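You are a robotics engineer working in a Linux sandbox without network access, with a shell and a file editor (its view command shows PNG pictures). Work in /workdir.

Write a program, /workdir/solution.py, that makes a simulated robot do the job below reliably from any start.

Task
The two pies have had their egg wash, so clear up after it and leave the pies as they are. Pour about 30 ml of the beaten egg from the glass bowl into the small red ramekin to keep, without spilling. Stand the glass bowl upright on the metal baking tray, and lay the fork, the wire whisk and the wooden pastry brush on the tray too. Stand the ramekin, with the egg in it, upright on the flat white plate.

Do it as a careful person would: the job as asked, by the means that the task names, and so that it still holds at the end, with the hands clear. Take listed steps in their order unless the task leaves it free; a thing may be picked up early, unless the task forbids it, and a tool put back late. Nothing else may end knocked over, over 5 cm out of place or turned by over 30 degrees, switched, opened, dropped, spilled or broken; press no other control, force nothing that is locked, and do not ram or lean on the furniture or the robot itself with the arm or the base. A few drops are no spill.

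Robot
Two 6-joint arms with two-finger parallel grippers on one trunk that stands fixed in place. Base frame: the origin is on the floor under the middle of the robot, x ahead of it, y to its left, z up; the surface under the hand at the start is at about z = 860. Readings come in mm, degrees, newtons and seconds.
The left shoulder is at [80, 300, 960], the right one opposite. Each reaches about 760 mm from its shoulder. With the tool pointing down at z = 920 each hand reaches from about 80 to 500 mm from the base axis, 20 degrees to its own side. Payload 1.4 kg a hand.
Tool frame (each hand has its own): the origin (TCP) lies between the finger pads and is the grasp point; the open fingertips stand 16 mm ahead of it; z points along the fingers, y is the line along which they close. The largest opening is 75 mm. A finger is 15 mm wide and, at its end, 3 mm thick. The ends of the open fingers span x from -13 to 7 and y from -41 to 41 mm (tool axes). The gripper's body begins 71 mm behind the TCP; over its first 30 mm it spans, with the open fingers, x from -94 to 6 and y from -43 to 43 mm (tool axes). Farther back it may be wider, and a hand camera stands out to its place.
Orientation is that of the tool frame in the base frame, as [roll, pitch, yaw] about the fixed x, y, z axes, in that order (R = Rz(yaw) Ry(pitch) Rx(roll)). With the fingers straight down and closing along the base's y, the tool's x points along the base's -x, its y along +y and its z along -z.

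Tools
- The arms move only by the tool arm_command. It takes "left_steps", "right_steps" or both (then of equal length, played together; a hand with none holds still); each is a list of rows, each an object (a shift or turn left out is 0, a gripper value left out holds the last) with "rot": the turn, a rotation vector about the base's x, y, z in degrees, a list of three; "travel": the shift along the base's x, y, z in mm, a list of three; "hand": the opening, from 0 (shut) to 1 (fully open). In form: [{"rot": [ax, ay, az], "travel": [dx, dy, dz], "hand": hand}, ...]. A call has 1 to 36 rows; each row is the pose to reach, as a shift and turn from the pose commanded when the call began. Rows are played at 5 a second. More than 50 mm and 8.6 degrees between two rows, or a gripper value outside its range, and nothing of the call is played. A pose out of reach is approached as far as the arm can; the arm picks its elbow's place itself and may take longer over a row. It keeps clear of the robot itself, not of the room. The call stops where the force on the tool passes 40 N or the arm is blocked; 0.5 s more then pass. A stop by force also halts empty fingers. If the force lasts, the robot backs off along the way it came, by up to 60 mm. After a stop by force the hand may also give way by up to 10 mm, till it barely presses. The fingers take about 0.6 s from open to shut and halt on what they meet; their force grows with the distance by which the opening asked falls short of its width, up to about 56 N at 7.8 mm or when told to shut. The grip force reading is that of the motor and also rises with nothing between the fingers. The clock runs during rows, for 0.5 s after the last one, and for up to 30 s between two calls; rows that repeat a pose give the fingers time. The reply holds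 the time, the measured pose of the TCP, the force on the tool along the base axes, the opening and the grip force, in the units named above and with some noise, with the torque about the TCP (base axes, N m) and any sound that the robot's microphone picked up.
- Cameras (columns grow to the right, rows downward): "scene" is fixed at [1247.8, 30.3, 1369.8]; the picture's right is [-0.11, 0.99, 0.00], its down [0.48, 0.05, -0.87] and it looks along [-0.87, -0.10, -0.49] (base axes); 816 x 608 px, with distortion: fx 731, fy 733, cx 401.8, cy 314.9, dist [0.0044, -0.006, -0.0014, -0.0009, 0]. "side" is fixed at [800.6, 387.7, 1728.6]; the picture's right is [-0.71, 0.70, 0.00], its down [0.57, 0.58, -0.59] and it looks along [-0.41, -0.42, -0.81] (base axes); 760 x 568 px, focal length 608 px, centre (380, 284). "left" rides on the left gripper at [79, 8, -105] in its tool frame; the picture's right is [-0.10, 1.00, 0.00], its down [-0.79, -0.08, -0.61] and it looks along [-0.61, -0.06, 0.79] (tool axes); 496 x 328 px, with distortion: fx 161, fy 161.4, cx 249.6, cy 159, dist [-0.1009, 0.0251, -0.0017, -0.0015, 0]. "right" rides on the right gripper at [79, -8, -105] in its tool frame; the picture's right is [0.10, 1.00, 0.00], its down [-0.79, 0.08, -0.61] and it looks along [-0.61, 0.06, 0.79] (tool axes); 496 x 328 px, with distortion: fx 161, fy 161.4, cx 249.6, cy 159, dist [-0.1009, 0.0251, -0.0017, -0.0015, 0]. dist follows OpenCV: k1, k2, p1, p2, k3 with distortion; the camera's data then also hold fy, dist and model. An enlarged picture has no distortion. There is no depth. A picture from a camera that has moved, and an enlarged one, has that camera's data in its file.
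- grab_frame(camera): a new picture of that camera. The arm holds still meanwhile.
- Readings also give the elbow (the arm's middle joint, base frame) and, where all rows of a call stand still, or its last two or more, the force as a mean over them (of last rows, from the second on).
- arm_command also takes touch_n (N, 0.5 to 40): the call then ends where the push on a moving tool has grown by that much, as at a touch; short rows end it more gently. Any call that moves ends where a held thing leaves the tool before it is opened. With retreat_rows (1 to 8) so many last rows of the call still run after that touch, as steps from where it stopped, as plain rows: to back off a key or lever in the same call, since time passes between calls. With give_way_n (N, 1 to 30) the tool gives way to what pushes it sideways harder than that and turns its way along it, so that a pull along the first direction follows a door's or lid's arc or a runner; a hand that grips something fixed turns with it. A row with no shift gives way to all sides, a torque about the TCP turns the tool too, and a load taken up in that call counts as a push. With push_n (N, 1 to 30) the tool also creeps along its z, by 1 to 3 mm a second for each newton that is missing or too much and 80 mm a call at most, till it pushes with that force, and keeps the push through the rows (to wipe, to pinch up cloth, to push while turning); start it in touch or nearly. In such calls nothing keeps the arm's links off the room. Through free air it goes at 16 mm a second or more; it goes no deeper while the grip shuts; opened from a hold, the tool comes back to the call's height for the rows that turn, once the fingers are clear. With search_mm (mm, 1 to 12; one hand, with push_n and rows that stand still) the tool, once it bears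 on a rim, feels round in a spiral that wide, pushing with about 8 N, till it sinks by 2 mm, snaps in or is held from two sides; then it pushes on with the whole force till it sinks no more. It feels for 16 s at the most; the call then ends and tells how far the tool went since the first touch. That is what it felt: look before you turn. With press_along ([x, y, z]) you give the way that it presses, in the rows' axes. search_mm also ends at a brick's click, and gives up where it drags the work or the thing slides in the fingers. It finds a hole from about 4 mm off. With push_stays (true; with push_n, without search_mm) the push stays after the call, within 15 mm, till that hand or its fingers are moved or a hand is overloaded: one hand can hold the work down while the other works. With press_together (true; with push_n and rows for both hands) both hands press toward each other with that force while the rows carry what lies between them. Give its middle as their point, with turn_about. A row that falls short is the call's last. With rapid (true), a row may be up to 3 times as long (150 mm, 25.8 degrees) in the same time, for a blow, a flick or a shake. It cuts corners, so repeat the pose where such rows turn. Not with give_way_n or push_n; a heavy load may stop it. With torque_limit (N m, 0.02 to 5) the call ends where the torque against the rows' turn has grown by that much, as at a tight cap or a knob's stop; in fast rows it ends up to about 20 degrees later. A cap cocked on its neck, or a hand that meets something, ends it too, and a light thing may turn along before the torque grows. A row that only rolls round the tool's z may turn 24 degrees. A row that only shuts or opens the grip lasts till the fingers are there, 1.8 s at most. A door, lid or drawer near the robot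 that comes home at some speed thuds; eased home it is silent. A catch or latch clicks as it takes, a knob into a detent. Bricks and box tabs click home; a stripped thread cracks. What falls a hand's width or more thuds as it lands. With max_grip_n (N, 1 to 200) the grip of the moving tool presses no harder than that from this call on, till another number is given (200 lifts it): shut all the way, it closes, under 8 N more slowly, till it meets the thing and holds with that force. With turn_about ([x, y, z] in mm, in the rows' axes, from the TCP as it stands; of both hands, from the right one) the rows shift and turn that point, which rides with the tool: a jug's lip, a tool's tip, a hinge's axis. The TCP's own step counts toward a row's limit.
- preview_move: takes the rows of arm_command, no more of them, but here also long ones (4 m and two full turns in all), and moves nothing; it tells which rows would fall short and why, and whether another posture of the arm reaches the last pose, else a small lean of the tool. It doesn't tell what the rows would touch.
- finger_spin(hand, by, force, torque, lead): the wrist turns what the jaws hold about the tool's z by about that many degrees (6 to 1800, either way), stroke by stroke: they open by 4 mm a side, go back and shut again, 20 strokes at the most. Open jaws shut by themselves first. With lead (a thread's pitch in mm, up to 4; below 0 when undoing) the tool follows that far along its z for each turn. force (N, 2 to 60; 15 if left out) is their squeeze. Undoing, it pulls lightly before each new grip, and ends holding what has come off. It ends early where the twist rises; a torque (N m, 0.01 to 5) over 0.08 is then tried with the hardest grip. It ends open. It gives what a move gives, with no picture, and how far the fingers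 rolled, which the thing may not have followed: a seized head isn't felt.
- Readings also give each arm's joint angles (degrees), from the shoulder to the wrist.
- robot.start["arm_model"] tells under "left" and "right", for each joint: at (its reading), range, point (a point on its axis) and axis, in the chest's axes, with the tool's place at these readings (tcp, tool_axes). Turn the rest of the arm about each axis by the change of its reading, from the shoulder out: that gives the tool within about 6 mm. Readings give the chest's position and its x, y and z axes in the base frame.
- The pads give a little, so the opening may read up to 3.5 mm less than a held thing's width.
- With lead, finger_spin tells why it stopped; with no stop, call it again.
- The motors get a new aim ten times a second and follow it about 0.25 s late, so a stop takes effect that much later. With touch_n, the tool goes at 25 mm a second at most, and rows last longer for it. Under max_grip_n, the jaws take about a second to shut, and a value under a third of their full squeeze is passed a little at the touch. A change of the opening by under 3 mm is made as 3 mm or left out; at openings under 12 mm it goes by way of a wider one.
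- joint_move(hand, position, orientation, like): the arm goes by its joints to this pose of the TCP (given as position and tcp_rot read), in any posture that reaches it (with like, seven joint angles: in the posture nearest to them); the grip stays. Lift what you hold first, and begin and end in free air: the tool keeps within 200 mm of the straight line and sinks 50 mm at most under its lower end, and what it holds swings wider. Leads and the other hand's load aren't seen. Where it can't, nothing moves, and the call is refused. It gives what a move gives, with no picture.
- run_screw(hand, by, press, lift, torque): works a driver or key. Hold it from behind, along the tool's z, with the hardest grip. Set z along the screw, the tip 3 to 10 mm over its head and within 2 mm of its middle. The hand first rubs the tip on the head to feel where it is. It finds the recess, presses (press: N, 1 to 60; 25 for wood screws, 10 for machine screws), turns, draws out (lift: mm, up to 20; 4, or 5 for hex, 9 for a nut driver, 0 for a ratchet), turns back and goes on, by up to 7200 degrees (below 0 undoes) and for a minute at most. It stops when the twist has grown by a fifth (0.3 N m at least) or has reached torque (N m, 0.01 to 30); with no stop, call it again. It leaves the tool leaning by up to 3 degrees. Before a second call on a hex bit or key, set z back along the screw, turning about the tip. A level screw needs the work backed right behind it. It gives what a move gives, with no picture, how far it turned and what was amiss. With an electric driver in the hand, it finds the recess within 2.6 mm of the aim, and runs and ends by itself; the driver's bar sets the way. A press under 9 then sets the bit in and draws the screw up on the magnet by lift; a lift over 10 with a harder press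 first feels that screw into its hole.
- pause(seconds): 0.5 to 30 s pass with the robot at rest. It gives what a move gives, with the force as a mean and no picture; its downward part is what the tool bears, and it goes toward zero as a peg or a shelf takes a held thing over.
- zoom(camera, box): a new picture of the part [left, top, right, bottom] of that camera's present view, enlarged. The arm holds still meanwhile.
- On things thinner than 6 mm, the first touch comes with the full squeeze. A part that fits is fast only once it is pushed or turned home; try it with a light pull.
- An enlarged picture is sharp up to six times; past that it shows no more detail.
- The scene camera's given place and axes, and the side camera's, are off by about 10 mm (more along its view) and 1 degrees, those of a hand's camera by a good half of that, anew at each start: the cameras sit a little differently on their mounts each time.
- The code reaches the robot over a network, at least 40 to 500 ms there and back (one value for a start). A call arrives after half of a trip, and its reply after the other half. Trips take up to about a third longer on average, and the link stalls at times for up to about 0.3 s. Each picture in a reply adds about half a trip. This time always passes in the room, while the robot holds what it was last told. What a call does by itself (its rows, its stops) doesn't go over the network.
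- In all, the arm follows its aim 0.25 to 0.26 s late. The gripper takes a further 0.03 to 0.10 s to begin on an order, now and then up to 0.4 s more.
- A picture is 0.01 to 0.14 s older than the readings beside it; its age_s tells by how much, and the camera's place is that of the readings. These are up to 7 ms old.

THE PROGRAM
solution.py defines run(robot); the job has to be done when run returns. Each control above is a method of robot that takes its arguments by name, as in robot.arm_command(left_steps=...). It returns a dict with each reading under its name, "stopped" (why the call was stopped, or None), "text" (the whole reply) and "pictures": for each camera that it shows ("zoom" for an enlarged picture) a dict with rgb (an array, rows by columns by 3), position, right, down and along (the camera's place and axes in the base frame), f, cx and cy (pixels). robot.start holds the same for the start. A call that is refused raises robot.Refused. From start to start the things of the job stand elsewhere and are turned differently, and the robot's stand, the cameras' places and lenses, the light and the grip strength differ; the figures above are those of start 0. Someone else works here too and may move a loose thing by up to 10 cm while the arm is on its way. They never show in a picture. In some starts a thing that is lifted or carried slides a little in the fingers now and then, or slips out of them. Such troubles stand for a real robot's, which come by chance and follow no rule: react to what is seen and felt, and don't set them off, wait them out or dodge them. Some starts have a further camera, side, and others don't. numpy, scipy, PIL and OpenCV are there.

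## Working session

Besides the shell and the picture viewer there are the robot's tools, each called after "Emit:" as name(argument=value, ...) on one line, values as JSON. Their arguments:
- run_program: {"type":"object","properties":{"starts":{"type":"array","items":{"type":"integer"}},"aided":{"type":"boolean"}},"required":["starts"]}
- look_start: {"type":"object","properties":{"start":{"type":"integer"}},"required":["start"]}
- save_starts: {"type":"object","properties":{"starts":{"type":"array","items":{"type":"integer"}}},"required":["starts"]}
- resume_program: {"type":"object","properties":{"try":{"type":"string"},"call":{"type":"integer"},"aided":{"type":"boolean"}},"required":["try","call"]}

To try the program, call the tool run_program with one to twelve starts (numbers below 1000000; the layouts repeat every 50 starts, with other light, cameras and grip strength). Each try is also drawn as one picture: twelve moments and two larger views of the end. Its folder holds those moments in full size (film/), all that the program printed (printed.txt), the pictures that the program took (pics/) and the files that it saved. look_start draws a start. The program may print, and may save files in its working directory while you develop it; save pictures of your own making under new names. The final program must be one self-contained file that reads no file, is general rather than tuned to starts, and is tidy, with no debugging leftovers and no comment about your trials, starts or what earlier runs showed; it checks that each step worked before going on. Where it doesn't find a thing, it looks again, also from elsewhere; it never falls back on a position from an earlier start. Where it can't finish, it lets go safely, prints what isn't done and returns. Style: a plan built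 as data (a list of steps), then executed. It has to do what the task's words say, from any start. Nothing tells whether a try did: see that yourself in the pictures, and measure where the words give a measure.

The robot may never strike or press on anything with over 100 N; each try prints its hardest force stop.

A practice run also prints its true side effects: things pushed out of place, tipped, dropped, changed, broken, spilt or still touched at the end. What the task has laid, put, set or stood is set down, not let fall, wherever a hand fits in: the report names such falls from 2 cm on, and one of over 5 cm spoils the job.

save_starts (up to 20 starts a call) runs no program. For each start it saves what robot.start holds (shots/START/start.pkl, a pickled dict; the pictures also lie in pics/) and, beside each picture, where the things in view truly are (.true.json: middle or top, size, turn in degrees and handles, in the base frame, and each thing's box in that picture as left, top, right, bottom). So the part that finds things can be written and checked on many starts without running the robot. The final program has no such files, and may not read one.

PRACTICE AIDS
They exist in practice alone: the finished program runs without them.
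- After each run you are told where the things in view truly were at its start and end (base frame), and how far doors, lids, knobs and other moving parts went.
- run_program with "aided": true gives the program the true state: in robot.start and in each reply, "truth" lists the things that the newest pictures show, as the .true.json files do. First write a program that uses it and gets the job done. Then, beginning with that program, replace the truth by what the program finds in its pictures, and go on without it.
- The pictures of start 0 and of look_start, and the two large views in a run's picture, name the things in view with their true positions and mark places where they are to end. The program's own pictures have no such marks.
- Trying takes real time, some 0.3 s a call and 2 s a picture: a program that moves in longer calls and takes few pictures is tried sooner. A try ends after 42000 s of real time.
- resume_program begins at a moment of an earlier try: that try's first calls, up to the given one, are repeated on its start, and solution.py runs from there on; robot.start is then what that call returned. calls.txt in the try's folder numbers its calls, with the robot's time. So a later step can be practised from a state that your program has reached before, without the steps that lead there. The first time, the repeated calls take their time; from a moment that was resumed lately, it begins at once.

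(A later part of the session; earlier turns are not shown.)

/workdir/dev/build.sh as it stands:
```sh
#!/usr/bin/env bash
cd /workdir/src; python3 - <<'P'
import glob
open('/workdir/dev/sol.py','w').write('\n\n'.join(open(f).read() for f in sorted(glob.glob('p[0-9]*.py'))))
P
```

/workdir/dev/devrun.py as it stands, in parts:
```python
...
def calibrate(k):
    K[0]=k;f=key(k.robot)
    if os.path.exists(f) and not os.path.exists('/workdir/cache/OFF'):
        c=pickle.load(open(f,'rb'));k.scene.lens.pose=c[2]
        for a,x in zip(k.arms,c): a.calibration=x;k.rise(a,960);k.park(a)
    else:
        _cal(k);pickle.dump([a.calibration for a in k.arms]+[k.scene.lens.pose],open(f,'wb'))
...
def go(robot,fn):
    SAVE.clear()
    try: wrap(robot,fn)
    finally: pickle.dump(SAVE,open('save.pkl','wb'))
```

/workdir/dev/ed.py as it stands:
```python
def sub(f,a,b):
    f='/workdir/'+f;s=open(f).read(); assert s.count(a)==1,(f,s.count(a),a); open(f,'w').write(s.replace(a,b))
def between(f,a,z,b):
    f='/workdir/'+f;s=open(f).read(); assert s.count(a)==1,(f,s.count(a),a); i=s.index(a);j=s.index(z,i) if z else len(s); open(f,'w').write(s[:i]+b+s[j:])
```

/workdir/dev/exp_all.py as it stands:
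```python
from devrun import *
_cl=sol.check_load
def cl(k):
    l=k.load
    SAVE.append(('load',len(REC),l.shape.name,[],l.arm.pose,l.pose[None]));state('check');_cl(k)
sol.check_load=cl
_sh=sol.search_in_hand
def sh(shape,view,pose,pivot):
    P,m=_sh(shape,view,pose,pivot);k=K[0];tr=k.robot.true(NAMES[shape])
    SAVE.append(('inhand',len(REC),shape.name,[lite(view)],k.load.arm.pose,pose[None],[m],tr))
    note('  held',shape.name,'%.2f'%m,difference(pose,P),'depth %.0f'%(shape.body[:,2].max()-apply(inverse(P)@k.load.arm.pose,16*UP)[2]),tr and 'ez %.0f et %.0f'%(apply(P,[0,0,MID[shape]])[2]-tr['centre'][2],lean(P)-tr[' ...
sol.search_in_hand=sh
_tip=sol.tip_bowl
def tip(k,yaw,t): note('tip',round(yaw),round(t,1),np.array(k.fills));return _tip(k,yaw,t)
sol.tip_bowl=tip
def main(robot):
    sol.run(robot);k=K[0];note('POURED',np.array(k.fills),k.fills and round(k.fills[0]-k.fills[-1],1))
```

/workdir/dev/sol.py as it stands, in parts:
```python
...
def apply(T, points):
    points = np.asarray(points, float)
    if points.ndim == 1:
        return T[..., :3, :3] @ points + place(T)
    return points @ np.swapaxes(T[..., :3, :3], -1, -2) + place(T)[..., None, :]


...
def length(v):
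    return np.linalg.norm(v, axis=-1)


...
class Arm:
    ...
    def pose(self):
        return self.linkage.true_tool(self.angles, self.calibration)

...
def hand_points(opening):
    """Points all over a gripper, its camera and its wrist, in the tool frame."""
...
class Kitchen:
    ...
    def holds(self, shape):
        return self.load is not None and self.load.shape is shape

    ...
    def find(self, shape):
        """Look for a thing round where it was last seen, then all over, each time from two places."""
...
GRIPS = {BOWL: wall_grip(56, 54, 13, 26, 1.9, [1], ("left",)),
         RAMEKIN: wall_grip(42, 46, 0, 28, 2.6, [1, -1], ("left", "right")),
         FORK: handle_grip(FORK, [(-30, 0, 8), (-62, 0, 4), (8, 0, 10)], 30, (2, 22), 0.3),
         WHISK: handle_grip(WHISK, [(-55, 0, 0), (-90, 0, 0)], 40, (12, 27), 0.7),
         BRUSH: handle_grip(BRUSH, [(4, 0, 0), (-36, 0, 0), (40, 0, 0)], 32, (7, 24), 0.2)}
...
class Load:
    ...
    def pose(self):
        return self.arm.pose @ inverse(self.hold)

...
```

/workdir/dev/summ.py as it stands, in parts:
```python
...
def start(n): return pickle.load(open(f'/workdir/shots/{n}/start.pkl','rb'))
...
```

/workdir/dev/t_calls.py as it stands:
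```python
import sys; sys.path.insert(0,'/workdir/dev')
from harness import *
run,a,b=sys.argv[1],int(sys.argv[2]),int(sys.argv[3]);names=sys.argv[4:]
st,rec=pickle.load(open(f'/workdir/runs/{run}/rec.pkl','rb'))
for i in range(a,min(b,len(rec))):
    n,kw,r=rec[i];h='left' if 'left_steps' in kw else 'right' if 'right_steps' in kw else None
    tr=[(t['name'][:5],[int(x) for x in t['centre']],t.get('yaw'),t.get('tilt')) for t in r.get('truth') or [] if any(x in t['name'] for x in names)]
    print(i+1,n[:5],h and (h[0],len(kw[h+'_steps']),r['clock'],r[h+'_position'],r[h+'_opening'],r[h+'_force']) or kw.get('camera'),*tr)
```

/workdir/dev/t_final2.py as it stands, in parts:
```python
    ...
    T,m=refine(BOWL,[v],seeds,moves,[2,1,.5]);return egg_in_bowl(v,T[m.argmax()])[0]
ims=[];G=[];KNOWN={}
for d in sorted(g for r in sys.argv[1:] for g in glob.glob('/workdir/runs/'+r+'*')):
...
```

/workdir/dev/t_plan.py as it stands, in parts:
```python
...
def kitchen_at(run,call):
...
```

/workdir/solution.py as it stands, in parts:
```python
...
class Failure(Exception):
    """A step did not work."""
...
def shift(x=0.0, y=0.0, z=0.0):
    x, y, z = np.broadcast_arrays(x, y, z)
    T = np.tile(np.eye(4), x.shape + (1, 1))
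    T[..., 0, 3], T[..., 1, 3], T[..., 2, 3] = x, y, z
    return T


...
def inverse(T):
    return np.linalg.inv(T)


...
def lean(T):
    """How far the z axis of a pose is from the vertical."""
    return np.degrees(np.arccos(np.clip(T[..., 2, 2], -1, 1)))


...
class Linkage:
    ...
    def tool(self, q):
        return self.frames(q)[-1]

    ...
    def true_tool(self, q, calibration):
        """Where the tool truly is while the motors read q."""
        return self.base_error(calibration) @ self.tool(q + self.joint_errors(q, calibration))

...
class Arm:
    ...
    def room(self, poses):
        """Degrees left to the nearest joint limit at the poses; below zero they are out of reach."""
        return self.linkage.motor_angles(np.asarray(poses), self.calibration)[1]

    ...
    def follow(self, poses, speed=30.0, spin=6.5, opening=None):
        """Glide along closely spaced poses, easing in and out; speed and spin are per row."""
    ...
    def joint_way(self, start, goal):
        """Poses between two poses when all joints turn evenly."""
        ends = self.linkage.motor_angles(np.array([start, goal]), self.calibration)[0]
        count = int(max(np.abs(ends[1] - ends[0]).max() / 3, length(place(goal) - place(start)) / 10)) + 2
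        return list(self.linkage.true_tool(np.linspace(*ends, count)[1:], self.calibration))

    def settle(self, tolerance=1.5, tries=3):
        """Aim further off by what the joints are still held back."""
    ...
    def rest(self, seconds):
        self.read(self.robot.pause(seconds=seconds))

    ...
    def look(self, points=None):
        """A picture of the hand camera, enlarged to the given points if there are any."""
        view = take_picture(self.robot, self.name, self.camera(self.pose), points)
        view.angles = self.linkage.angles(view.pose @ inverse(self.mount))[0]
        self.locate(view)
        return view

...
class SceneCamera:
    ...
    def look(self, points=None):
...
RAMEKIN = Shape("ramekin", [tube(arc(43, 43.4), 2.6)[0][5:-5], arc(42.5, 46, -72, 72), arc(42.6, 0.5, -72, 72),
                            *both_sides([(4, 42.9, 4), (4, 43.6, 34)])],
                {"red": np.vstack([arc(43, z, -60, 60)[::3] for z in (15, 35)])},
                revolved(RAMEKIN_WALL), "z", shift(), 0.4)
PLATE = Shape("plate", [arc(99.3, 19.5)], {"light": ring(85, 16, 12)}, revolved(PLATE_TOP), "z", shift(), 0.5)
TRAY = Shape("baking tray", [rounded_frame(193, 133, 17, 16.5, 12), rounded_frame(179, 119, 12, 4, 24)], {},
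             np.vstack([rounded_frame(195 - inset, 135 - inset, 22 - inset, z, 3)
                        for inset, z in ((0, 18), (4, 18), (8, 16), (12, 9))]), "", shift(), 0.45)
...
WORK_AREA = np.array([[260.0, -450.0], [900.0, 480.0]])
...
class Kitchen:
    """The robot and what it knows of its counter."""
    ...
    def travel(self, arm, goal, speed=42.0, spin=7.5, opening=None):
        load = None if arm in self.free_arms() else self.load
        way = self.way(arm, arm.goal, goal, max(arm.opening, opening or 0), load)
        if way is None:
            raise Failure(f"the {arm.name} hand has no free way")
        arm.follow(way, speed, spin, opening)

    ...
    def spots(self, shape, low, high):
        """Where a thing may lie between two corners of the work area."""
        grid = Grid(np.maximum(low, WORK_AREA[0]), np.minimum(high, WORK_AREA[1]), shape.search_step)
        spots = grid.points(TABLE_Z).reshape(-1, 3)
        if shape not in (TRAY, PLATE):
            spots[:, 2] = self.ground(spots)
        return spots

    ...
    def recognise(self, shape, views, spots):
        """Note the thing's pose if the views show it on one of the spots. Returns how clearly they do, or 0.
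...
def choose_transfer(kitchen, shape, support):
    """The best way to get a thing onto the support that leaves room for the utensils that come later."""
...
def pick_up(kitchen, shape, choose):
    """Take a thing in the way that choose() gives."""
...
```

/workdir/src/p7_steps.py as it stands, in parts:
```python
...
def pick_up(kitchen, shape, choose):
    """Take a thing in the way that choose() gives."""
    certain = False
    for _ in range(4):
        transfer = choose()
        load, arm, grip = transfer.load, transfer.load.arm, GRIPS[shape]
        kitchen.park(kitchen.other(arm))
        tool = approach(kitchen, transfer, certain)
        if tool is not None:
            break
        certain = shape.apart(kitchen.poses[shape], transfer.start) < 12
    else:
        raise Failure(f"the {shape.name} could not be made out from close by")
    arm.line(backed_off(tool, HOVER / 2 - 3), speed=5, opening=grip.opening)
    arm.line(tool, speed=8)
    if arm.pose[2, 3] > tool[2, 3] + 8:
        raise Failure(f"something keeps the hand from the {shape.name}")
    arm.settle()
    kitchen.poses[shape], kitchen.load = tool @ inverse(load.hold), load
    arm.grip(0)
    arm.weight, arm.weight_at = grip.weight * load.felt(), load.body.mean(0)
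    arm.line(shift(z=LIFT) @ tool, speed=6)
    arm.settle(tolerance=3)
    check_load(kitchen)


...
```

Emit:
run_program(starts=[107,145,146,135,136,137,138,139,142,147,148,149])

```text
start 107: the program ran to its end; ended at 421 s after 226 calls; force stops 0; side effects: none; picture: runs/024_start107/film.png
truly, at the start (base frame, mm): glass bowl middle [389.0, 263.0, 887.0], turned -18.0 degrees; ramekin middle [580.0, 70.0, 883.0], turned 90.0 degrees; baking sheet top [630.0, -200.0, 864.0], turned 90.0 degrees; fork middle [373.0, -197.0, 866.0], turned -96.0 degrees; whisk middle [440.0, -200.0, 887.0], turned 90.0 degrees; pastry brush middle [371.0, 51.0, 869.0], turned -87.0 degrees; side plate middle [750.0, 110.0, 870.0], turned 90.0 degrees; baking tray middle [630.0, -200.0, 869.0], turned 90.0 degrees; rolling pin middle [659.0, 280.0, 881.0], turned -15.0 degrees; flour bag middle [627.0, -471.0, 946.0], turned 134.0 degrees; dough ball middle [588.0, -583.0, 884.0]; pastry trimmings middle [712.0, -556.0, 876.0]; frying pan middle [721.0, 595.0, 903.0], turned 70.0 degrees
truly, at the end (base frame, mm): glass bowl middle [572.0, -111.0, 891.0], turned -28.0 degrees; ramekin middle [730.0, 106.0, 889.0], turned 142.0 degrees; baking sheet top [630.0, -200.0, 864.0], turned 90.0 degrees; fork middle [656.0, -337.0, 870.0], turned 179.0 degrees; whisk middle [665.0, -167.0, 891.0], turned 73.0 degrees; pastry brush middle [576.0, -257.0, 873.0], turned -120.0 degrees; side plate middle [750.0, 110.0, 870.0], turned 90.0 degrees
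truly, parts that move: top baking unit drawer slides from 0 (shut) to 453 (open) mm: 0 at the start, 0 to 0 on the way, 0 at the end; second baking unit drawer slides from 0 (shut) to 453 (open) mm: 0 at the start, 0 to 0 on the way, 0 at the end
Poured 30 ml of egg.

start 145: the simulator could not run this start; take another

start 146: the simulator could not run this start; take another

start 135: the program ran to its end; ended at 369 s after 234 calls; force stops 0; side effects: none; picture: runs/024_start135/film.png
truly, at the start (base frame, mm): glass bowl middle [421.0, 217.0, 887.0], turned 90.0 degrees; ramekin middle [530.0, 120.0, 883.0], turned 90.0 degrees; baking sheet top [580.0, -150.0, 864.0], turned 90.0 degrees; fork middle [325.0, -128.0, 866.0], turned 91.0 degrees; whisk middle [390.0, -150.0, 887.0], turned 90.0 degrees; pastry brush middle [321.0, 101.0, 869.0], turned -87.0 degrees; side plate middle [700.0, 160.0, 870.0], turned 90.0 degrees; flour bag middle [577.0, -421.0, 946.0], turned 134.0 degrees; rolling pin middle [609.0, 330.0, 881.0], turned -15.0 degrees; baking tray middle [580.0, -150.0, 869.0], turned 90.0 degrees; dough ball middle [538.0, -533.0, 884.0]; pastry trimmings middle [662.0, -506.0, 876.0]
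truly, at the end (base frame, mm): glass bowl middle [527.0, -37.0, 891.0], turned 61.0 degrees; ramekin middle [693.0, 162.0, 889.0], turned 94.0 degrees; baking sheet top [580.0, -150.0, 864.0], turned 90.0 degrees; fork middle [564.0, -219.0, 870.0], turned 29.0 degrees; whisk middle [576.0, -125.0, 891.0], turned 43.0 degrees; pastry brush middle [578.0, -274.0, 873.0], turned -166.0 degrees; side plate middle [700.0, 160.0, 870.0], turned 90.0 degrees; flour bag middle [577.0, -421.0, 946.0], turned 134.0 degrees
Poured 30 ml of egg.

start 136: the program ran to its end; ended at 406 s after 238 calls; force stops 0; side effects: none; picture: runs/024_start136/film.png
truly, at the start (base frame, mm): glass bowl middle [421.0, 217.0, 887.0], turned 90.0 degrees; ramekin middle [540.0, 142.0, 883.0], turned -92.0 degrees; baking sheet top [580.0, -150.0, 864.0], turned 90.0 degrees; fork middle [312.0, -95.0, 866.0], turned 88.0 degrees; whisk middle [390.0, -150.0, 887.0], turned 90.0 degrees; pastry brush middle [321.0, 101.0, 869.0], turned -87.0 degrees; side plate middle [700.0, 160.0, 870.0], turned 90.0 degrees; flour bag middle [577.0, -421.0, 946.0], turned 134.0 degrees; rolling pin middle [609.0, 330.0, 881.0], turned -15.0 degrees; baking tray middle [580.0, -150.0, 869.0], turned 90.0 degrees; dough ball middle [538.0, -533.0, 884.0]; pastry trimmings middle [662.0, -506.0, 876.0]
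truly, at the end (base frame, mm): glass bowl middle [523.0, -37.0, 891.0], turned 44.0 degrees; ramekin middle [690.0, 159.0, 889.0], turned -117.0 degrees; baking sheet top [580.0, -150.0, 864.0], turned 90.0 degrees; fork middle [563.0, -225.0, 870.0], turned 29.0 degrees; whisk middle [575.0, -129.0, 891.0], turned 44.0 degrees; pastry brush middle [576.0, -282.0, 873.0], turned -165.0 degrees; side plate middle [700.0, 160.0, 870.0], turned 90.0 degrees; flour bag middle [577.0, -421.0, 946.0], turned 134.0 degrees
Poured 30 ml of egg.

start 137: the program ran to its end; ended at 387 s after 233 calls; force stops 0; side effects: none; picture: runs/024_start137/film.png
truly, at the start (base frame, mm): glass bowl middle [400.0, 242.0, 887.0], turned -81.0 degrees; ramekin middle [473.0, 65.0, 883.0], turned 8.0 degrees; baking sheet top [630.0, -200.0, 864.0], turned 90.0 degrees; fork middle [368.0, -219.0, 866.0], turned 93.0 degrees; whisk middle [440.0, -200.0, 887.0], turned 90.0 degrees; pastry brush middle [371.0, 51.0, 869.0], turned -87.0 degrees; side plate middle [750.0, 110.0, 870.0], turned 90.0 degrees; baking tray middle [630.0, -200.0, 869.0], turned 90.0 degrees; rolling pin middle [659.0, 280.0, 881.0], turned -15.0 degrees; flour bag middle [627.0, -471.0, 946.0], turned 134.0 degrees; dough ball middle [588.0, -583.0, 884.0]; frying pan middle [721.0, 595.0, 903.0], turned 70.0 degrees; pastry trimmings middle [712.0, -556.0, 876.0]
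truly, at the end (base frame, mm): glass bowl middle [576.0, -107.0, 891.0], turned -97.0 degrees; ramekin middle [745.0, 112.0, 889.0], turned -15.0 degrees; baking sheet top [630.0, -200.0, 864.0], turned 90.0 degrees; fork middle [645.0, -180.0, 870.0], turned 75.0 degrees; whisk middle [678.0, -231.0, 889.0], turned 73.0 degrees; pastry brush middle [559.0, -273.0, 873.0], turned 105.0 degrees; side plate middle [750.0, 110.0, 870.0], turned 90.0 degrees
Poured 30 ml of egg.

start 138: the program ran to its end; ended at 388 s after 230 calls; force stops 0; side effects: none; picture: runs/024_start138/film.png
truly, at the start (base frame, mm): glass bowl middle [421.0, 217.0, 887.0], turned 90.0 degrees; ramekin middle [530.0, 120.0, 883.0], turned 90.0 degrees; baking sheet top [580.0, -150.0, 864.0], turned 90.0 degrees; fork middle [320.0, -135.0, 866.0], turned 90.0 degrees; whisk middle [378.0, -189.0, 887.0], turned -89.0 degrees; pastry brush middle [321.0, 101.0, 869.0], turned -87.0 degrees; side plate middle [700.0, 160.0, 870.0], turned 90.0 degrees; flour bag middle [577.0, -421.0, 946.0], turned 134.0 degrees; rolling pin middle [609.0, 330.0, 881.0], turned -15.0 degrees; baking tray middle [580.0, -150.0, 869.0], turned 90.0 degrees; dough ball middle [538.0, -533.0, 884.0]; pastry trimmings middle [662.0, -506.0, 876.0]
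truly, at the end (base frame, mm): glass bowl middle [536.0, -40.0, 891.0], turned 134.0 degrees; ramekin middle [693.0, 161.0, 889.0], turned 150.0 degrees; baking sheet top [580.0, -150.0, 864.0], turned 90.0 degrees; fork middle [509.0, -217.0, 870.0], turned -92.0 degrees; whisk middle [659.0, -133.0, 891.0], turned 87.0 degrees; pastry brush middle [600.0, -169.0, 873.0], turned -104.0 degrees; side plate middle [700.0, 160.0, 870.0], turned 90.0 degrees; flour bag middle [577.0, -421.0, 946.0], turned 134.0 degrees
Poured 31 ml of egg.

start 139: the program ran to its end; ended at 437 s after 273 calls; force stops 0; side effects: none; picture: runs/024_start139/film.png
truly, at the start (base frame, mm): glass bowl middle [421.0, 217.0, 887.0], turned 90.0 degrees; ramekin middle [530.0, 120.0, 883.0], turned 90.0 degrees; baking sheet top [580.0, -150.0, 864.0], turned 90.0 degrees; fork middle [321.0, -131.0, 866.0], turned -80.0 degrees; whisk middle [390.0, -150.0, 887.0], turned 90.0 degrees; pastry brush middle [321.0, 101.0, 869.0], turned -87.0 degrees; side plate middle [700.0, 160.0, 870.0], turned 90.0 degrees; flour bag middle [577.0, -421.0, 946.0], turned 134.0 degrees; rolling pin middle [609.0, 330.0, 881.0], turned -15.0 degrees; baking tray middle [580.0, -150.0, 869.0], turned 90.0 degrees; dough ball middle [538.0, -533.0, 884.0]; pastry trimmings middle [662.0, -506.0, 876.0]
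truly, at the end (base frame, mm): glass bowl middle [522.0, -37.0, 891.0], turned 58.0 degrees; ramekin middle [693.0, 158.0, 889.0], turned 149.0 degrees; baking sheet top [580.0, -150.0, 864.0], turned 90.0 degrees; fork middle [600.0, -203.0, 870.0], turned -165.0 degrees; whisk middle [578.0, -108.0, 891.0], turned 43.0 degrees; pastry brush middle [561.0, -276.0, 873.0], turned -165.0 degrees; side plate middle [700.0, 160.0, 870.0], turned 90.0 degrees; flour bag middle [577.0, -421.0, 946.0], turned 134.0 degrees
Poured 31 ml of egg.
Trouble: the right hand was stopped on its way.

start 142: the program ran to its end; ended at 379 s after 242 calls; force stops 0; side effects: none; picture: runs/024_start142/film.png
truly, at the start (base frame, mm): glass bowl middle [471.0, 267.0, 887.0], turned 90.0 degrees; ramekin middle [589.0, 169.0, 883.0], turned -173.0 degrees; baking sheet top [630.0, -100.0, 864.0], turned 90.0 degrees; fork middle [373.0, -167.0, 866.0], turned 83.0 degrees; whisk middle [440.0, -100.0, 887.0], turned 90.0 degrees; pastry brush middle [371.0, 151.0, 869.0], turned -87.0 degrees; side plate middle [750.0, 210.0, 870.0], turned 90.0 degrees; flour bag middle [627.0, -371.0, 946.0], turned 134.0 degrees; dough ball middle [588.0, -483.0, 884.0]; baking tray middle [630.0, -100.0, 869.0], turned 90.0 degrees; pastry trimmings middle [712.0, -456.0, 876.0]; rolling pin middle [659.0, 380.0, 881.0], turned -15.0 degrees
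truly, at the end (base frame, mm): glass bowl middle [578.0, 14.0, 891.0], turned 62.0 degrees; ramekin middle [737.0, 211.0, 889.0], turned -112.0 degrees; baking sheet top [630.0, -100.0, 864.0], turned 90.0 degrees; fork middle [646.0, -238.0, 870.0], turned 0.0 degrees; whisk middle [628.0, -71.0, 891.0], turned 44.0 degrees; pastry brush middle [613.0, -171.0, 873.0], turned -150.0 degrees; side plate middle [750.0, 210.0, 870.0], turned 90.0 degrees; flour bag middle [627.0, -371.0, 946.0], turned 134.0 degrees
Poured 30 ml of egg.

start 147: the program ran to its end; ended at 427 s after 271 calls; force stops 0; side effects: none; picture: runs/024_start147/film.png
truly, at the start (base frame, mm): glass bowl middle [395.0, 344.0, 887.0], turned 179.0 degrees; ramekin middle [580.0, 170.0, 883.0], turned 90.0 degrees; baking sheet top [630.0, -100.0, 864.0], turned 90.0 degrees; fork middle [366.0, -55.0, 866.0], turned -103.0 degrees; whisk middle [440.0, -100.0, 887.0], turned 90.0 degrees; pastry brush middle [371.0, 151.0, 869.0], turned -87.0 degrees; side plate middle [750.0, 210.0, 870.0], turned 90.0 degrees; rolling pin middle [659.0, 380.0, 881.0], turned -15.0 degrees; flour bag middle [627.0, -371.0, 946.0], turned 134.0 degrees; dough ball middle [588.0, -483.0, 884.0]; baking tray middle [630.0, -100.0, 869.0], turned 90.0 degrees; pastry trimmings middle [712.0, -456.0, 876.0]; frying pan middle [721.0, 695.0, 903.0], turned 70.0 degrees
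truly, at the end (base frame, mm): glass bowl middle [575.0, 2.0, 891.0], turned 162.0 degrees; ramekin middle [738.0, 214.0, 889.0], turned 157.0 degrees; baking sheet top [630.0, -100.0, 864.0], turned 90.0 degrees; fork middle [658.0, -238.0, 870.0], turned -179.0 degrees; whisk middle [625.0, -76.0, 891.0], turned 44.0 degrees; pastry brush middle [629.0, -184.0, 873.0], turned -165.0 degrees; side plate middle [750.0, 210.0, 870.0], turned 90.0 degrees
truly, parts that move: top baking unit drawer slides from 0 (shut) to 453 (open) mm: 0 at the start, 0 to 0 on the way, 0 at the end; second baking unit drawer slides from 0 (shut) to 453 (open) mm: 0 at the start, 0 to 0 on the way, 0 at the end
Poured 30 ml of egg.

start 148: the program ran to its end; ended at 392 s after 233 calls; force stops 0; side effects: none; picture: runs/024_start148/film.png
truly, at the start (base frame, mm): glass bowl middle [421.0, 217.0, 887.0], turned 90.0 degrees; ramekin middle [530.0, 120.0, 883.0], turned 90.0 degrees; baking sheet top [580.0, -150.0, 864.0], turned 90.0 degrees; fork middle [316.0, -125.0, 866.0], turned -82.0 degrees; whisk middle [390.0, -150.0, 887.0], turned 90.0 degrees; pastry brush middle [321.0, 101.0, 869.0], turned -87.0 degrees; side plate middle [700.0, 160.0, 870.0], turned 90.0 degrees; flour bag middle [577.0, -421.0, 946.0], turned 134.0 degrees; rolling pin middle [609.0, 330.0, 881.0], turned -15.0 degrees; baking tray middle [580.0, -150.0, 869.0], turned 90.0 degrees; dough ball middle [538.0, -533.0, 884.0]; pastry trimmings middle [662.0, -506.0, 876.0]
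truly, at the end (base frame, mm): glass bowl middle [522.0, -52.0, 891.0], turned 59.0 degrees; ramekin middle [693.0, 160.0, 889.0], turned 92.0 degrees; baking sheet top [580.0, -150.0, 864.0], turned 90.0 degrees; fork middle [497.0, -226.0, 870.0], turned 91.0 degrees; whisk middle [594.0, -111.0, 891.0], turned 59.0 degrees; pastry brush middle [628.0, -218.0, 873.0], turned -118.0 degrees; side plate middle [700.0, 160.0, 870.0], turned 90.0 degrees; flour bag middle [577.0, -421.0, 946.0], turned 134.0 degrees; dough ball middle [538.0, -533.0, 884.0]
Poured 29 ml of egg.

start 149: the program ran to its end; ended at 445 s after 231 calls; force stops 0; side effects: none; picture: runs/024_start149/film.png
truly, at the start (base frame, mm): glass bowl middle [421.0, 217.0, 887.0], turned 90.0 degrees; ramekin middle [530.0, 120.0, 883.0], turned 90.0 degrees; baking sheet top [580.0, -150.0, 864.0], turned 90.0 degrees; fork middle [317.0, -158.0, 866.0], turned -82.0 degrees; whisk middle [391.0, -124.0, 887.0], turned -94.0 degrees; pastry brush middle [321.0, 101.0, 869.0], turned -87.0 degrees; side plate middle [700.0, 160.0, 870.0], turned 90.0 degrees; flour bag middle [577.0, -421.0, 946.0], turned 134.0 degrees; rolling pin middle [609.0, 330.0, 881.0], turned -15.0 degrees; baking tray middle [580.0, -150.0, 869.0], turned 90.0 degrees; dough ball middle [538.0, -533.0, 884.0]; pastry trimmings middle [662.0, -506.0, 876.0]
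truly, at the end (base frame, mm): glass bowl middle [526.0, -34.0, 891.0], turned 66.0 degrees; ramekin middle [696.0, 161.0, 889.0], turned 96.0 degrees; baking sheet top [580.0, -150.0, 864.0], turned 90.0 degrees; fork middle [498.0, -203.0, 870.0], turned -90.0 degrees; whisk middle [638.0, -157.0, 889.0], turned 85.0 degrees; pastry brush middle [569.0, -175.0, 873.0], turned -105.0 degrees; side plate middle [700.0, 160.0, 870.0], turned 90.0 degrees; flour bag middle [577.0, -421.0, 946.0], turned 134.0 degrees
Poured 28 ml of egg.
```

```bash
cd /workdir && cmp solution.py final_v2.py && echo same; ls -d runs/024*; sed -i 's/KNOWN={}/KNOWN={7:[580,70,883]}/' dev/t_final.py; sed -i "s|^    s='.'+|    if not os.path.exists(d+'/calls.txt') or not glob.glob(d+'/film/*'): continue\n    s='.'+|" dev/t_final.py; python3 dev/t_final.py 024 | cut -c1-140
```

```text
same
runs/024_start107
runs/024_start135
runs/024_start136
runs/024_start137
runs/024_start138
runs/024_start139
runs/024_start142
runs/024_start147
runs/024_start148
runs/024_start149
024_start107 42.0 -> 18.9 = 23.1 ml in 1 portions Poured 30 ml of egg. 
024_start135 53.0 -> 21.8 = 31.2 ml in 2 portions Poured 30 ml of egg. 
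024_start136 48.0 -> 18.3 = 29.6 ml in 2 portions Poured 30 ml of egg. 
024_start137 59.5 -> 27.0 = 32.4 ml in 2 portions Poured 30 ml of egg. 
024_start138 47.2 -> 15.8 = 31.4 ml in 2 portions Poured 31 ml of egg. 
024_start139 59.0 -> 25.7 = 33.4 ml in 2 portions Poured 31 ml of egg. Trouble: the right hand was stopped on its way. 
024_start142 58.8 -> 26.5 = 32.2 ml in 2 portions Poured 30 ml of egg. 
024_start147 51.3 -> 20.7 = 30.5 ml in 2 portions Poured 30 ml of egg. 
024_start148 53.1 -> 23.0 = 30.1 ml in 2 portions Poured 29 ml of egg. 
024_start149 50.7 -> 21.4 = 29.3 ml in 2 portions Poured 28 ml of egg. 
```

View /workdir/view/m.jpg

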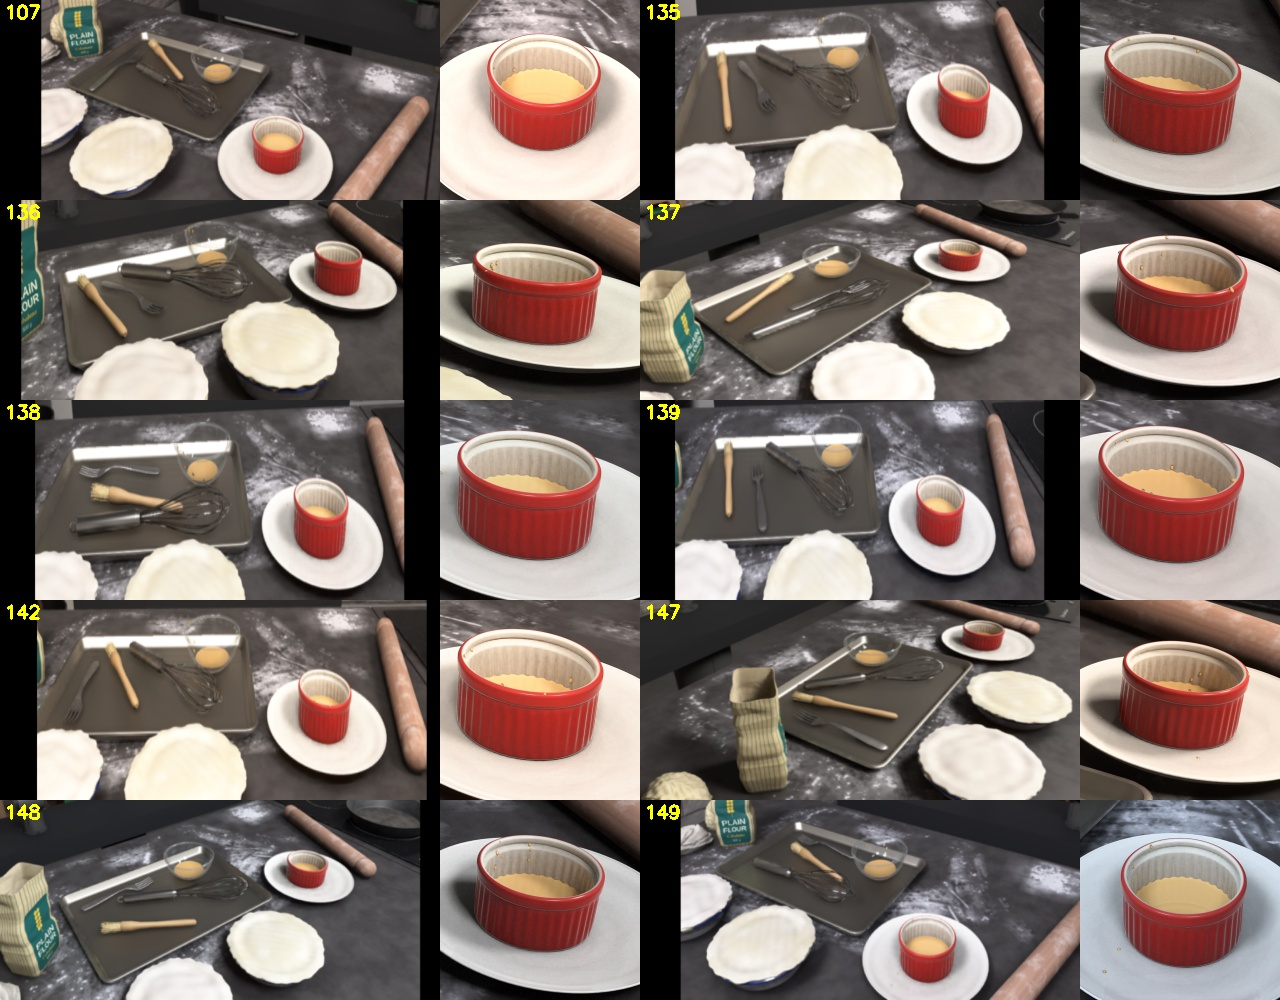

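```bash
cd /workdir && cat > /tmp/v.py <<'E'
import glob,re,cv2,numpy as np,sys
d='/workdir/runs/024_start107'
s='.'+''.join(l.split()[3][0] for l in open(d+'/calls.txt') if l[0].isdigit())
F=[g for g in sorted(glob.glob(d+'/pics/*.png')) if '/000_' not in g]
p=[m.start() for m in re.finditer('pap',s)];a=s.rfind('zz',0,p[0])+1;b=s.find('azz',p[-1])+2
print(s[65:115],p,a,b)
ims=[cv2.resize(cv2.imread(F[s[:n].count('z')+s[:n].count('g')]),(640,476),interpolation=cv2.INTER_AREA) for n in (a,b)]
cv2.imwrite('/workdir/view/g107.jpg',np.hstack(ims))
E
python3 /tmp/v.py
```

```text
aaazazaaaazazaaazzaazapapzaaazzzzaaaazzaaaaaazzzaa [87] 82 95
```

View /workdir/view/g107.jpg

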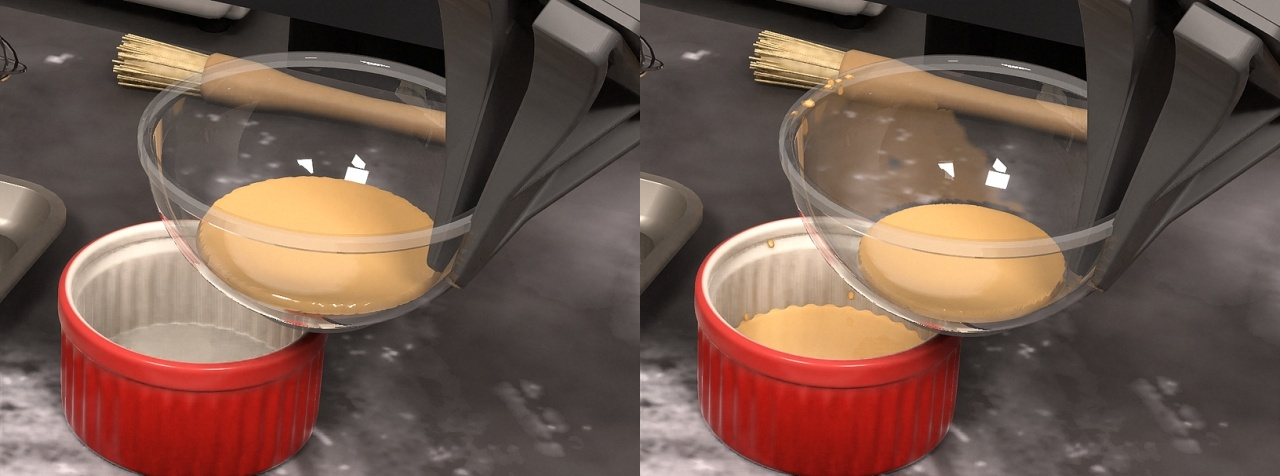

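```bash
cd /workdir && cat > dev/exp_dump.py <<'E'
from exp_all import *
def main(robot):
    k=Kitchen(robot);k.calibrate();v=k.scene.look()
    for s in (TRAY,PLATE,RAMEKIN): k.recognise(s,[v],k.spots(s,*WORK_AREA))
    sol.pick_up(k,RAMEKIN,lambda:sol.choose_transfer(k,RAMEKIN,PLATE))
    l=k.load;a=l.arm
    k.travel(a,shift(-220,40,130)@a.goal,speed=20,spin=6)
    q=a.angles+np.c_[np.zeros((8000,3)),np.random.default_rng(0).uniform(-130,130,(8000,3))]
    ok=((q>a.linkage.limits[:,0]+12)&(q<a.linkage.limits[:,1]-12)).all(1);q=q[ok]
    T=a.linkage.true_tool(q,a.calibration);P=T@inverse(l.hold)
    ok=(lean(P)>112)&(P[:,2,3]>1000)&(a.room(T)>5);i=np.flatnonzero(ok)[(np.abs(q-a.angles)@[1,1,1,1,2,1])[ok].argmin()]
    a.follow(a.joint_way(a.goal,T[i]),15,3);a.rest(12);print('lean',round(lean(l.pose)),a.opening)
E
sed 's/exp_all/exp_dump/' > solution.py <<'E'
import sys; sys.path.insert(0,'/workdir/dev')
import devrun, exp_all as m
def run(robot):
    import pickle
    st=dict(robot.start);st['pictures']={c:robot.grab_frame(camera=c)['pictures'][c] for c in ('scene','left','right')}
    r=robot.pause(seconds=.5);s0=pickle.load(open('/workdir/shots/0/start.pkl','rb'))
    robot.start={**s0,**r,**{k:v for k,v in st.items() if v is not None}}
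    devrun.go(robot,m.main)
E
```

```text
(no output)
```

Emit:
resume_program(try="024_start107", call=226, aided=true)

```text
start 107: the program ran to its end; ended at 532 s after 60 calls; force stops 0; side effects: none; picture: runs/025_start107/film.png
truly, at the start (base frame, mm): glass bowl middle [389.0, 263.0, 887.0], turned -18.0 degrees; ramekin middle [580.0, 70.0, 883.0], turned 90.0 degrees; baking sheet top [630.0, -200.0, 864.0], turned 90.0 degrees; fork middle [373.0, -197.0, 866.0], turned -96.0 degrees; whisk middle [440.0, -200.0, 887.0], turned 90.0 degrees; pastry brush middle [371.0, 51.0, 869.0], turned -87.0 degrees; side plate middle [750.0, 110.0, 870.0], turned 90.0 degrees; baking tray middle [630.0, -200.0, 869.0], turned 90.0 degrees; rolling pin middle [659.0, 280.0, 881.0], turned -15.0 degrees; flour bag middle [627.0, -471.0, 946.0], turned 134.0 degrees; dough ball middle [588.0, -583.0, 884.0]; pastry trimmings middle [712.0, -556.0, 876.0]; frying pan middle [721.0, 595.0, 903.0], turned 70.0 degrees
truly, at the end (base frame, mm): glass bowl middle [572.0, -111.0, 891.0], turned -28.0 degrees; ramekin middle [730.0, 106.0, 889.0], turned 142.0 degrees; baking sheet top [630.0, -200.0, 864.0], turned 90.0 degrees; fork middle [656.0, -337.0, 870.0], turned 179.0 degrees; whisk middle [665.0, -167.0, 891.0], turned 73.0 degrees; pastry brush middle [576.0, -257.0, 873.0], turned -120.0 degrees; side plate middle [750.0, 110.0, 870.0], turned 90.0 degrees; rolling pin middle [659.0, 280.0, 881.0], turned -15.0 degrees; meat pie middle [870.0, -120.0, 881.0], turned 90.0 degrees; baking tray middle [630.0, -200.0, 869.0], turned 90.0 degrees; frying pan middle [721.0, 595.0, 903.0], turned 70.0 degrees; hob power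 key middle [864.0, 542.0, 866.0], slid to -0.0 (shut 0.0, open 2.0)
truly, parts that move: top baking unit drawer slides from 0 (shut) to 453 (open) mm: 0 at the start, 0 to 0 on the way, 0 at the end; second baking unit drawer slides from 0 (shut) to 453 (open) mm: 0 at the start, 0 to 0 on the way, 0 at the end; hob power key slides from 0 (shut) to 2 (open) mm: -0 at the start, -0 to -0 on the way, -0 at the end
raise Failure(f"something keeps the hand from the {shape.name}")
sol.Failure: something keeps the hand from the ramekin
```

```bash
cd /workdir && cp solution.py dev/wrap_dump.py; cp final_v2.py solution.py; ls runs | tail -2; tail -8 runs/025*/notes.txt | cut -c1-170
```

```text
024_start149
025_start107
         ~~^^^^^^^^^^^^
  File "/workdir/dev/exp_dump.py", line 5, in main
    sol.pick_up(k,RAMEKIN,lambda:sol.choose_transfer(k,RAMEKIN,PLATE))
    ~~~~~~~~~~~^^^^^^^^^^^^^^^^^^^^^^^^^^^^^^^^^^^^^^^^^^^^^^^^^^^^^^^
  File "/workdir/dev/sol.py", line 1473, in pick_up
    raise Failure(f"something keeps the hand from the {shape.name}")
sol.Failure: something keeps the hand from the ramekin
```

```bash
cd /workdir && grep -E "survey|search|choose|!!" runs/025*/notes.txt | cut -c1-170; python3 dev/t_calls.py 025_start107 48 60 ramekin | cut -c1-170
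```

```text
[48] survey [195 186 324 419 181 315 262 135 548 130 142 257 186 347 176 165 215  23 103  99  99 198  58 201]
[49] search baking tray 1 scene 5952 [0.47, 0.45, 0.4]  [ 629.2 -196.9  860. ] -90 err 3  2s
[49] search plate 1 scene 23808 [0.52, 0.37, 0.35]  [749.5 111.8 860. ] 0 err 2  1s
[49] search ramekin 1 scene 23808 [0.65, 0.27, 0.23]  [730.6 108.1 869. ] 0 err 0.0  1s
[49] choose ramekin left cost 6.2 lean 60/60 end [734.1 116.  870.3] -15 room 13 0s
[52] search ramekin 1 scene 64 [0.75]  [730.9 108.5 869. ] 0 err 0  0s
[54] search ramekin 1 scene 64 [0.74]  [730.9 108.5 869. ] 0 err 0  0s
    sol.pick_up(k,RAMEKIN,lambda:sol.choose_transfer(k,RAMEKIN,PLATE))
49 grab_ scene ('ramek', [730, 106, 889], 142.0, 0)
50 arm_c ('l', 16, 523.2, [705.2, 144.4, 989.1], 75.1, [-8.2, 3.1, -0.3]) ('ramek', [730, 106, 889], 142.0, 0)
51 arm_c ('l', 2, 524.4, [705.1, 144.4, 989.1], 75.1, [-4.9, 2.2, 0.4]) ('ramek', [730, 106, 889], 142.0, 0)
52 zoom scene ('ramek', [730, 106, 889], 142.0, 0)
53 arm_c ('l', 6, 527.4, [723.3, 143.1, 958.7], 75.1, [2.8, -0.3, 1.5]) ('ramek', [730, 106, 889], 142.0, 0)
54 zoom scene ('ramek', [730, 106, 889], 142.0, 0)
55 arm_c ('l', 2, 529.3, [725.9, 142.1, 957.9], 30.5, [0.6, -0.1, 1.7]) ('ramek', [730, 106, 889], 142.0, 0)
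56 arm_c ('l', 7, 531.5, [742.4, 140.1, 930.5], 30.5, [-12.6, 3.4, -1.0]) ('ramek', [730, 106, 889], 142.0, 0)
```

```bash
cd /workdir && cat > /tmp/l.py <<'E'
import glob,pickle,numpy as np
out=[]
for d in sorted(glob.glob('/workdir/runs/01[6-9]*')+glob.glob('/workdir/runs/02[03]*')):
    try: st,rec=pickle.load(open(d+'/rec.pkl','rb'))
    except FileNotFoundError: continue
    for i,(n,kw,r) in enumerate(rec):
        if n!='arm_command': continue
        key=next(iter(kw));h=key[:-6]
        if kw[key][0].get('hand')==0:
            j=i-1
            while len(rec[j][1].get(key,[]))<=2: j-=1
            out.append((round(rec[j][2][h+'_position'][2]-rec[i-1][2][h+'_position'][2],1),round(r[h+'_position'][0]),d[-11:]))
    del rec
out.sort();print(len(out),np.percentile([o[0] for o in out],[1,10,50,90]),out[-8:])
E
python3 /tmp/l.py; cd dev; python3 - <<'E'
from t_plan import *
k=kitchen_at('025_start107',56);a=k.arms[0];print(a.pose[2,3],[round(h[2,3]+869,1) for h in GRIPS[RAMEKIN].holds[[7]]],a.angles)
l=apply(inverse(k.poses[RAMEKIN])@a.pose,hand_points(30.5));print('gap hand-ramekin',length(l[:,None]-RAMEKIN.body).min())
E
```

```text
128 [-1.438  0.     0.     2.1  ] [(2.5, 388, '/016_start9'), (2.8, 318, '017_start15'), (2.8, 321, '016_start12'), (2.9, 371, '020_start44'), (3.1, 533, '020_start25'), (3.3, 471, '017_start18'), (3.3, 538, '020_start24'), (3.7, 540, '016_start13')]
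904.7712049180499 [np.float64(896.7)] [14.4 59.  52.2  1.5 94.9 -0.5]
gap hand-ramekin 5.290242734057878
```

```bash
cd /workdir && python3 - <<'E'
import sys; sys.path.insert(0,'/workdir/dev')
from ed import *
sub('src/p7_steps.py','''    if arm.pose[2, 3] > tool[2, 3] + 8:
        raise Failure(f"something keeps the hand from the {shape.name}")
    arm.settle()
''','''    arm.settle(tries=1)
    if arm.pose[2, 3] > tool[2, 3] + 8:
        raise Failure(f"something keeps the hand from the {shape.name}")
    arm.settle(tries=2)
''')
E
bash dev/build.sh; cp dev/wrap_dump.py solution.py
```

```text
(no output)
```

Emit:
resume_program(try="024_start107", call=226, aided=true)

```text
start 107: the program ran to its end; ended at 479 s after 24 calls; force stops 0; side effects: ramekin tipped; spilled 25 ml or g; ramekin is still touched; something was spilt; picture: runs/026_start107/film.png
truly, at the start (base frame, mm): glass bowl middle [389.0, 263.0, 887.0], turned -18.0 degrees; ramekin middle [580.0, 70.0, 883.0], turned 90.0 degrees; baking sheet top [630.0, -200.0, 864.0], turned 90.0 degrees; fork middle [373.0, -197.0, 866.0], turned -96.0 degrees; whisk middle [440.0, -200.0, 887.0], turned 90.0 degrees; pastry brush middle [371.0, 51.0, 869.0], turned -87.0 degrees; side plate middle [750.0, 110.0, 870.0], turned 90.0 degrees; baking tray middle [630.0, -200.0, 869.0], turned 90.0 degrees; rolling pin middle [659.0, 280.0, 881.0], turned -15.0 degrees; flour bag middle [627.0, -471.0, 946.0], turned 134.0 degrees; dough ball middle [588.0, -583.0, 884.0]; pastry trimmings middle [712.0, -556.0, 876.0]; frying pan middle [721.0, 595.0, 903.0], turned 70.0 degrees
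truly, at the end (base frame, mm): glass bowl middle [572.0, -111.0, 891.0], turned -28.0 degrees; ramekin middle [570.0, 223.0, 1324.0], turned 135.0 degrees; baking sheet top [630.0, -200.0, 864.0], turned 90.0 degrees; fork middle [656.0, -337.0, 870.0], turned 179.0 degrees; whisk middle [665.0, -167.0, 891.0], turned 73.0 degrees; pastry brush middle [576.0, -257.0, 873.0], turned -120.0 degrees; side plate middle [750.0, 110.0, 870.0], turned 90.0 degrees
truly, parts that move: hob power key slides from 0 (shut) to 2 (open) mm: -0 at the start, -0 to -0 on the way, -0 at the end
lean 113 8.9
```

```bash
cd /workdir && cp dev/sol.py solution.py; tail -3 runs/026*/notes.txt | cut -c1-170
```

```text
[16]   held ramekin 0.57 [  0.    3.1 -11.2   1.9  -5.8  -0.2] depth 19 ez 4 et 1
[17]    move17 ramekin open 8.9 lag [ 2.8 -2.8  4. ] F [8.0, -1.6, 0.1] lean 7 ('err', [-12.0, -0.0, -0.0], 'tilt', 7, 'z', 1035.0)
[19]    move41 ramekin open 8.9 lag [-2.9 -3.2  3.7] F [0.3, 0.5, -2.9] lean 113 ('err', [-7.0, 8.0, -2.0], 'tilt', 113, 'z', 1324.0)
```

```bash
cd /workdir && ls && wc -l solution.py && cmp solution.py dev/sol.py && ls src dev runs | head -150
```

```text
cache
dev
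final_v1.py
final_v2.py
pics
runs
shots
solution.py
src
src_bak15
src_bak19
start0
view
1773 solution.py
dev:
__pycache__
bench.py
build.sh
devrun.py
dv.py
ed.py
exp_all.py
exp_dump.py
exp_fb.py
exp_model.py
exp_pour.py
exp_spill.py
exp_survey.py
exp_tiles.py
fitmodel.py
gt.py
gtposes.pkl
harness.py
kin.py
lib.py
map.pkl
mkmap.py
mont.py
n.sh
reach.py
s2.py
sol.py
summ.py
t_avg.py
t_bowl.py
t_bowl2.py
t_calls.py
t_checks.py
t_egg.py
t_egg2.py
t_final.py
t_final2.py
t_find.py
t_find2.py
t_find3.py
t_hold.py
t_inhand.py
t_lag.py
t_lag2.py
t_level.py
t_ml.py
t_plan.py
t_pourview.py
t_rect.py
t_replay.py
t_show.py
t_srch.py
t_vol.py
t_x.py
test_calib.py
tips.py
vis.py
wrap_dump.py

runs:
004_start0
005_start0
006_start0
006_start1
006_start16
007_start0
007_start1
007_start16
007_start24
007_start41
007_start8
008_start0
009_start0
010_start0
010_start11
010_start2
010_start24
010_start3
010_start41
010_start5
010_start8
011_start0
012_start0
013_start0
013_start2
014_start0
014_start2
014_start3
014_start5
015_start0
015_start2
015_start3
015_start5
016_start10
016_start12
016_start13
016_start2
016_start4
016_start41
016_start6
016_start9
017_start14
017_start15
017_start17
017_start18
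017_start19
017_start2
017_start20
017_start41
018_start2
019_start14
019_start17
019_start18
019_start25
019_start9
020_start18
020_start24
020_start25
020_start26
020_start28
020_start40
020_start43
020_start44
021_start43
022_start121
022_start122
022_start123
022_start127
022_start129
022_start130
022_start131
022_start132
022_start133
022_start134
023_start121
023_start132
023_start134
024_start107
024_start135
024_start136
024_start137
024_start138
024_start139
024_start142
024_start147
024_start148
024_start149
025_start107
026_start107
```

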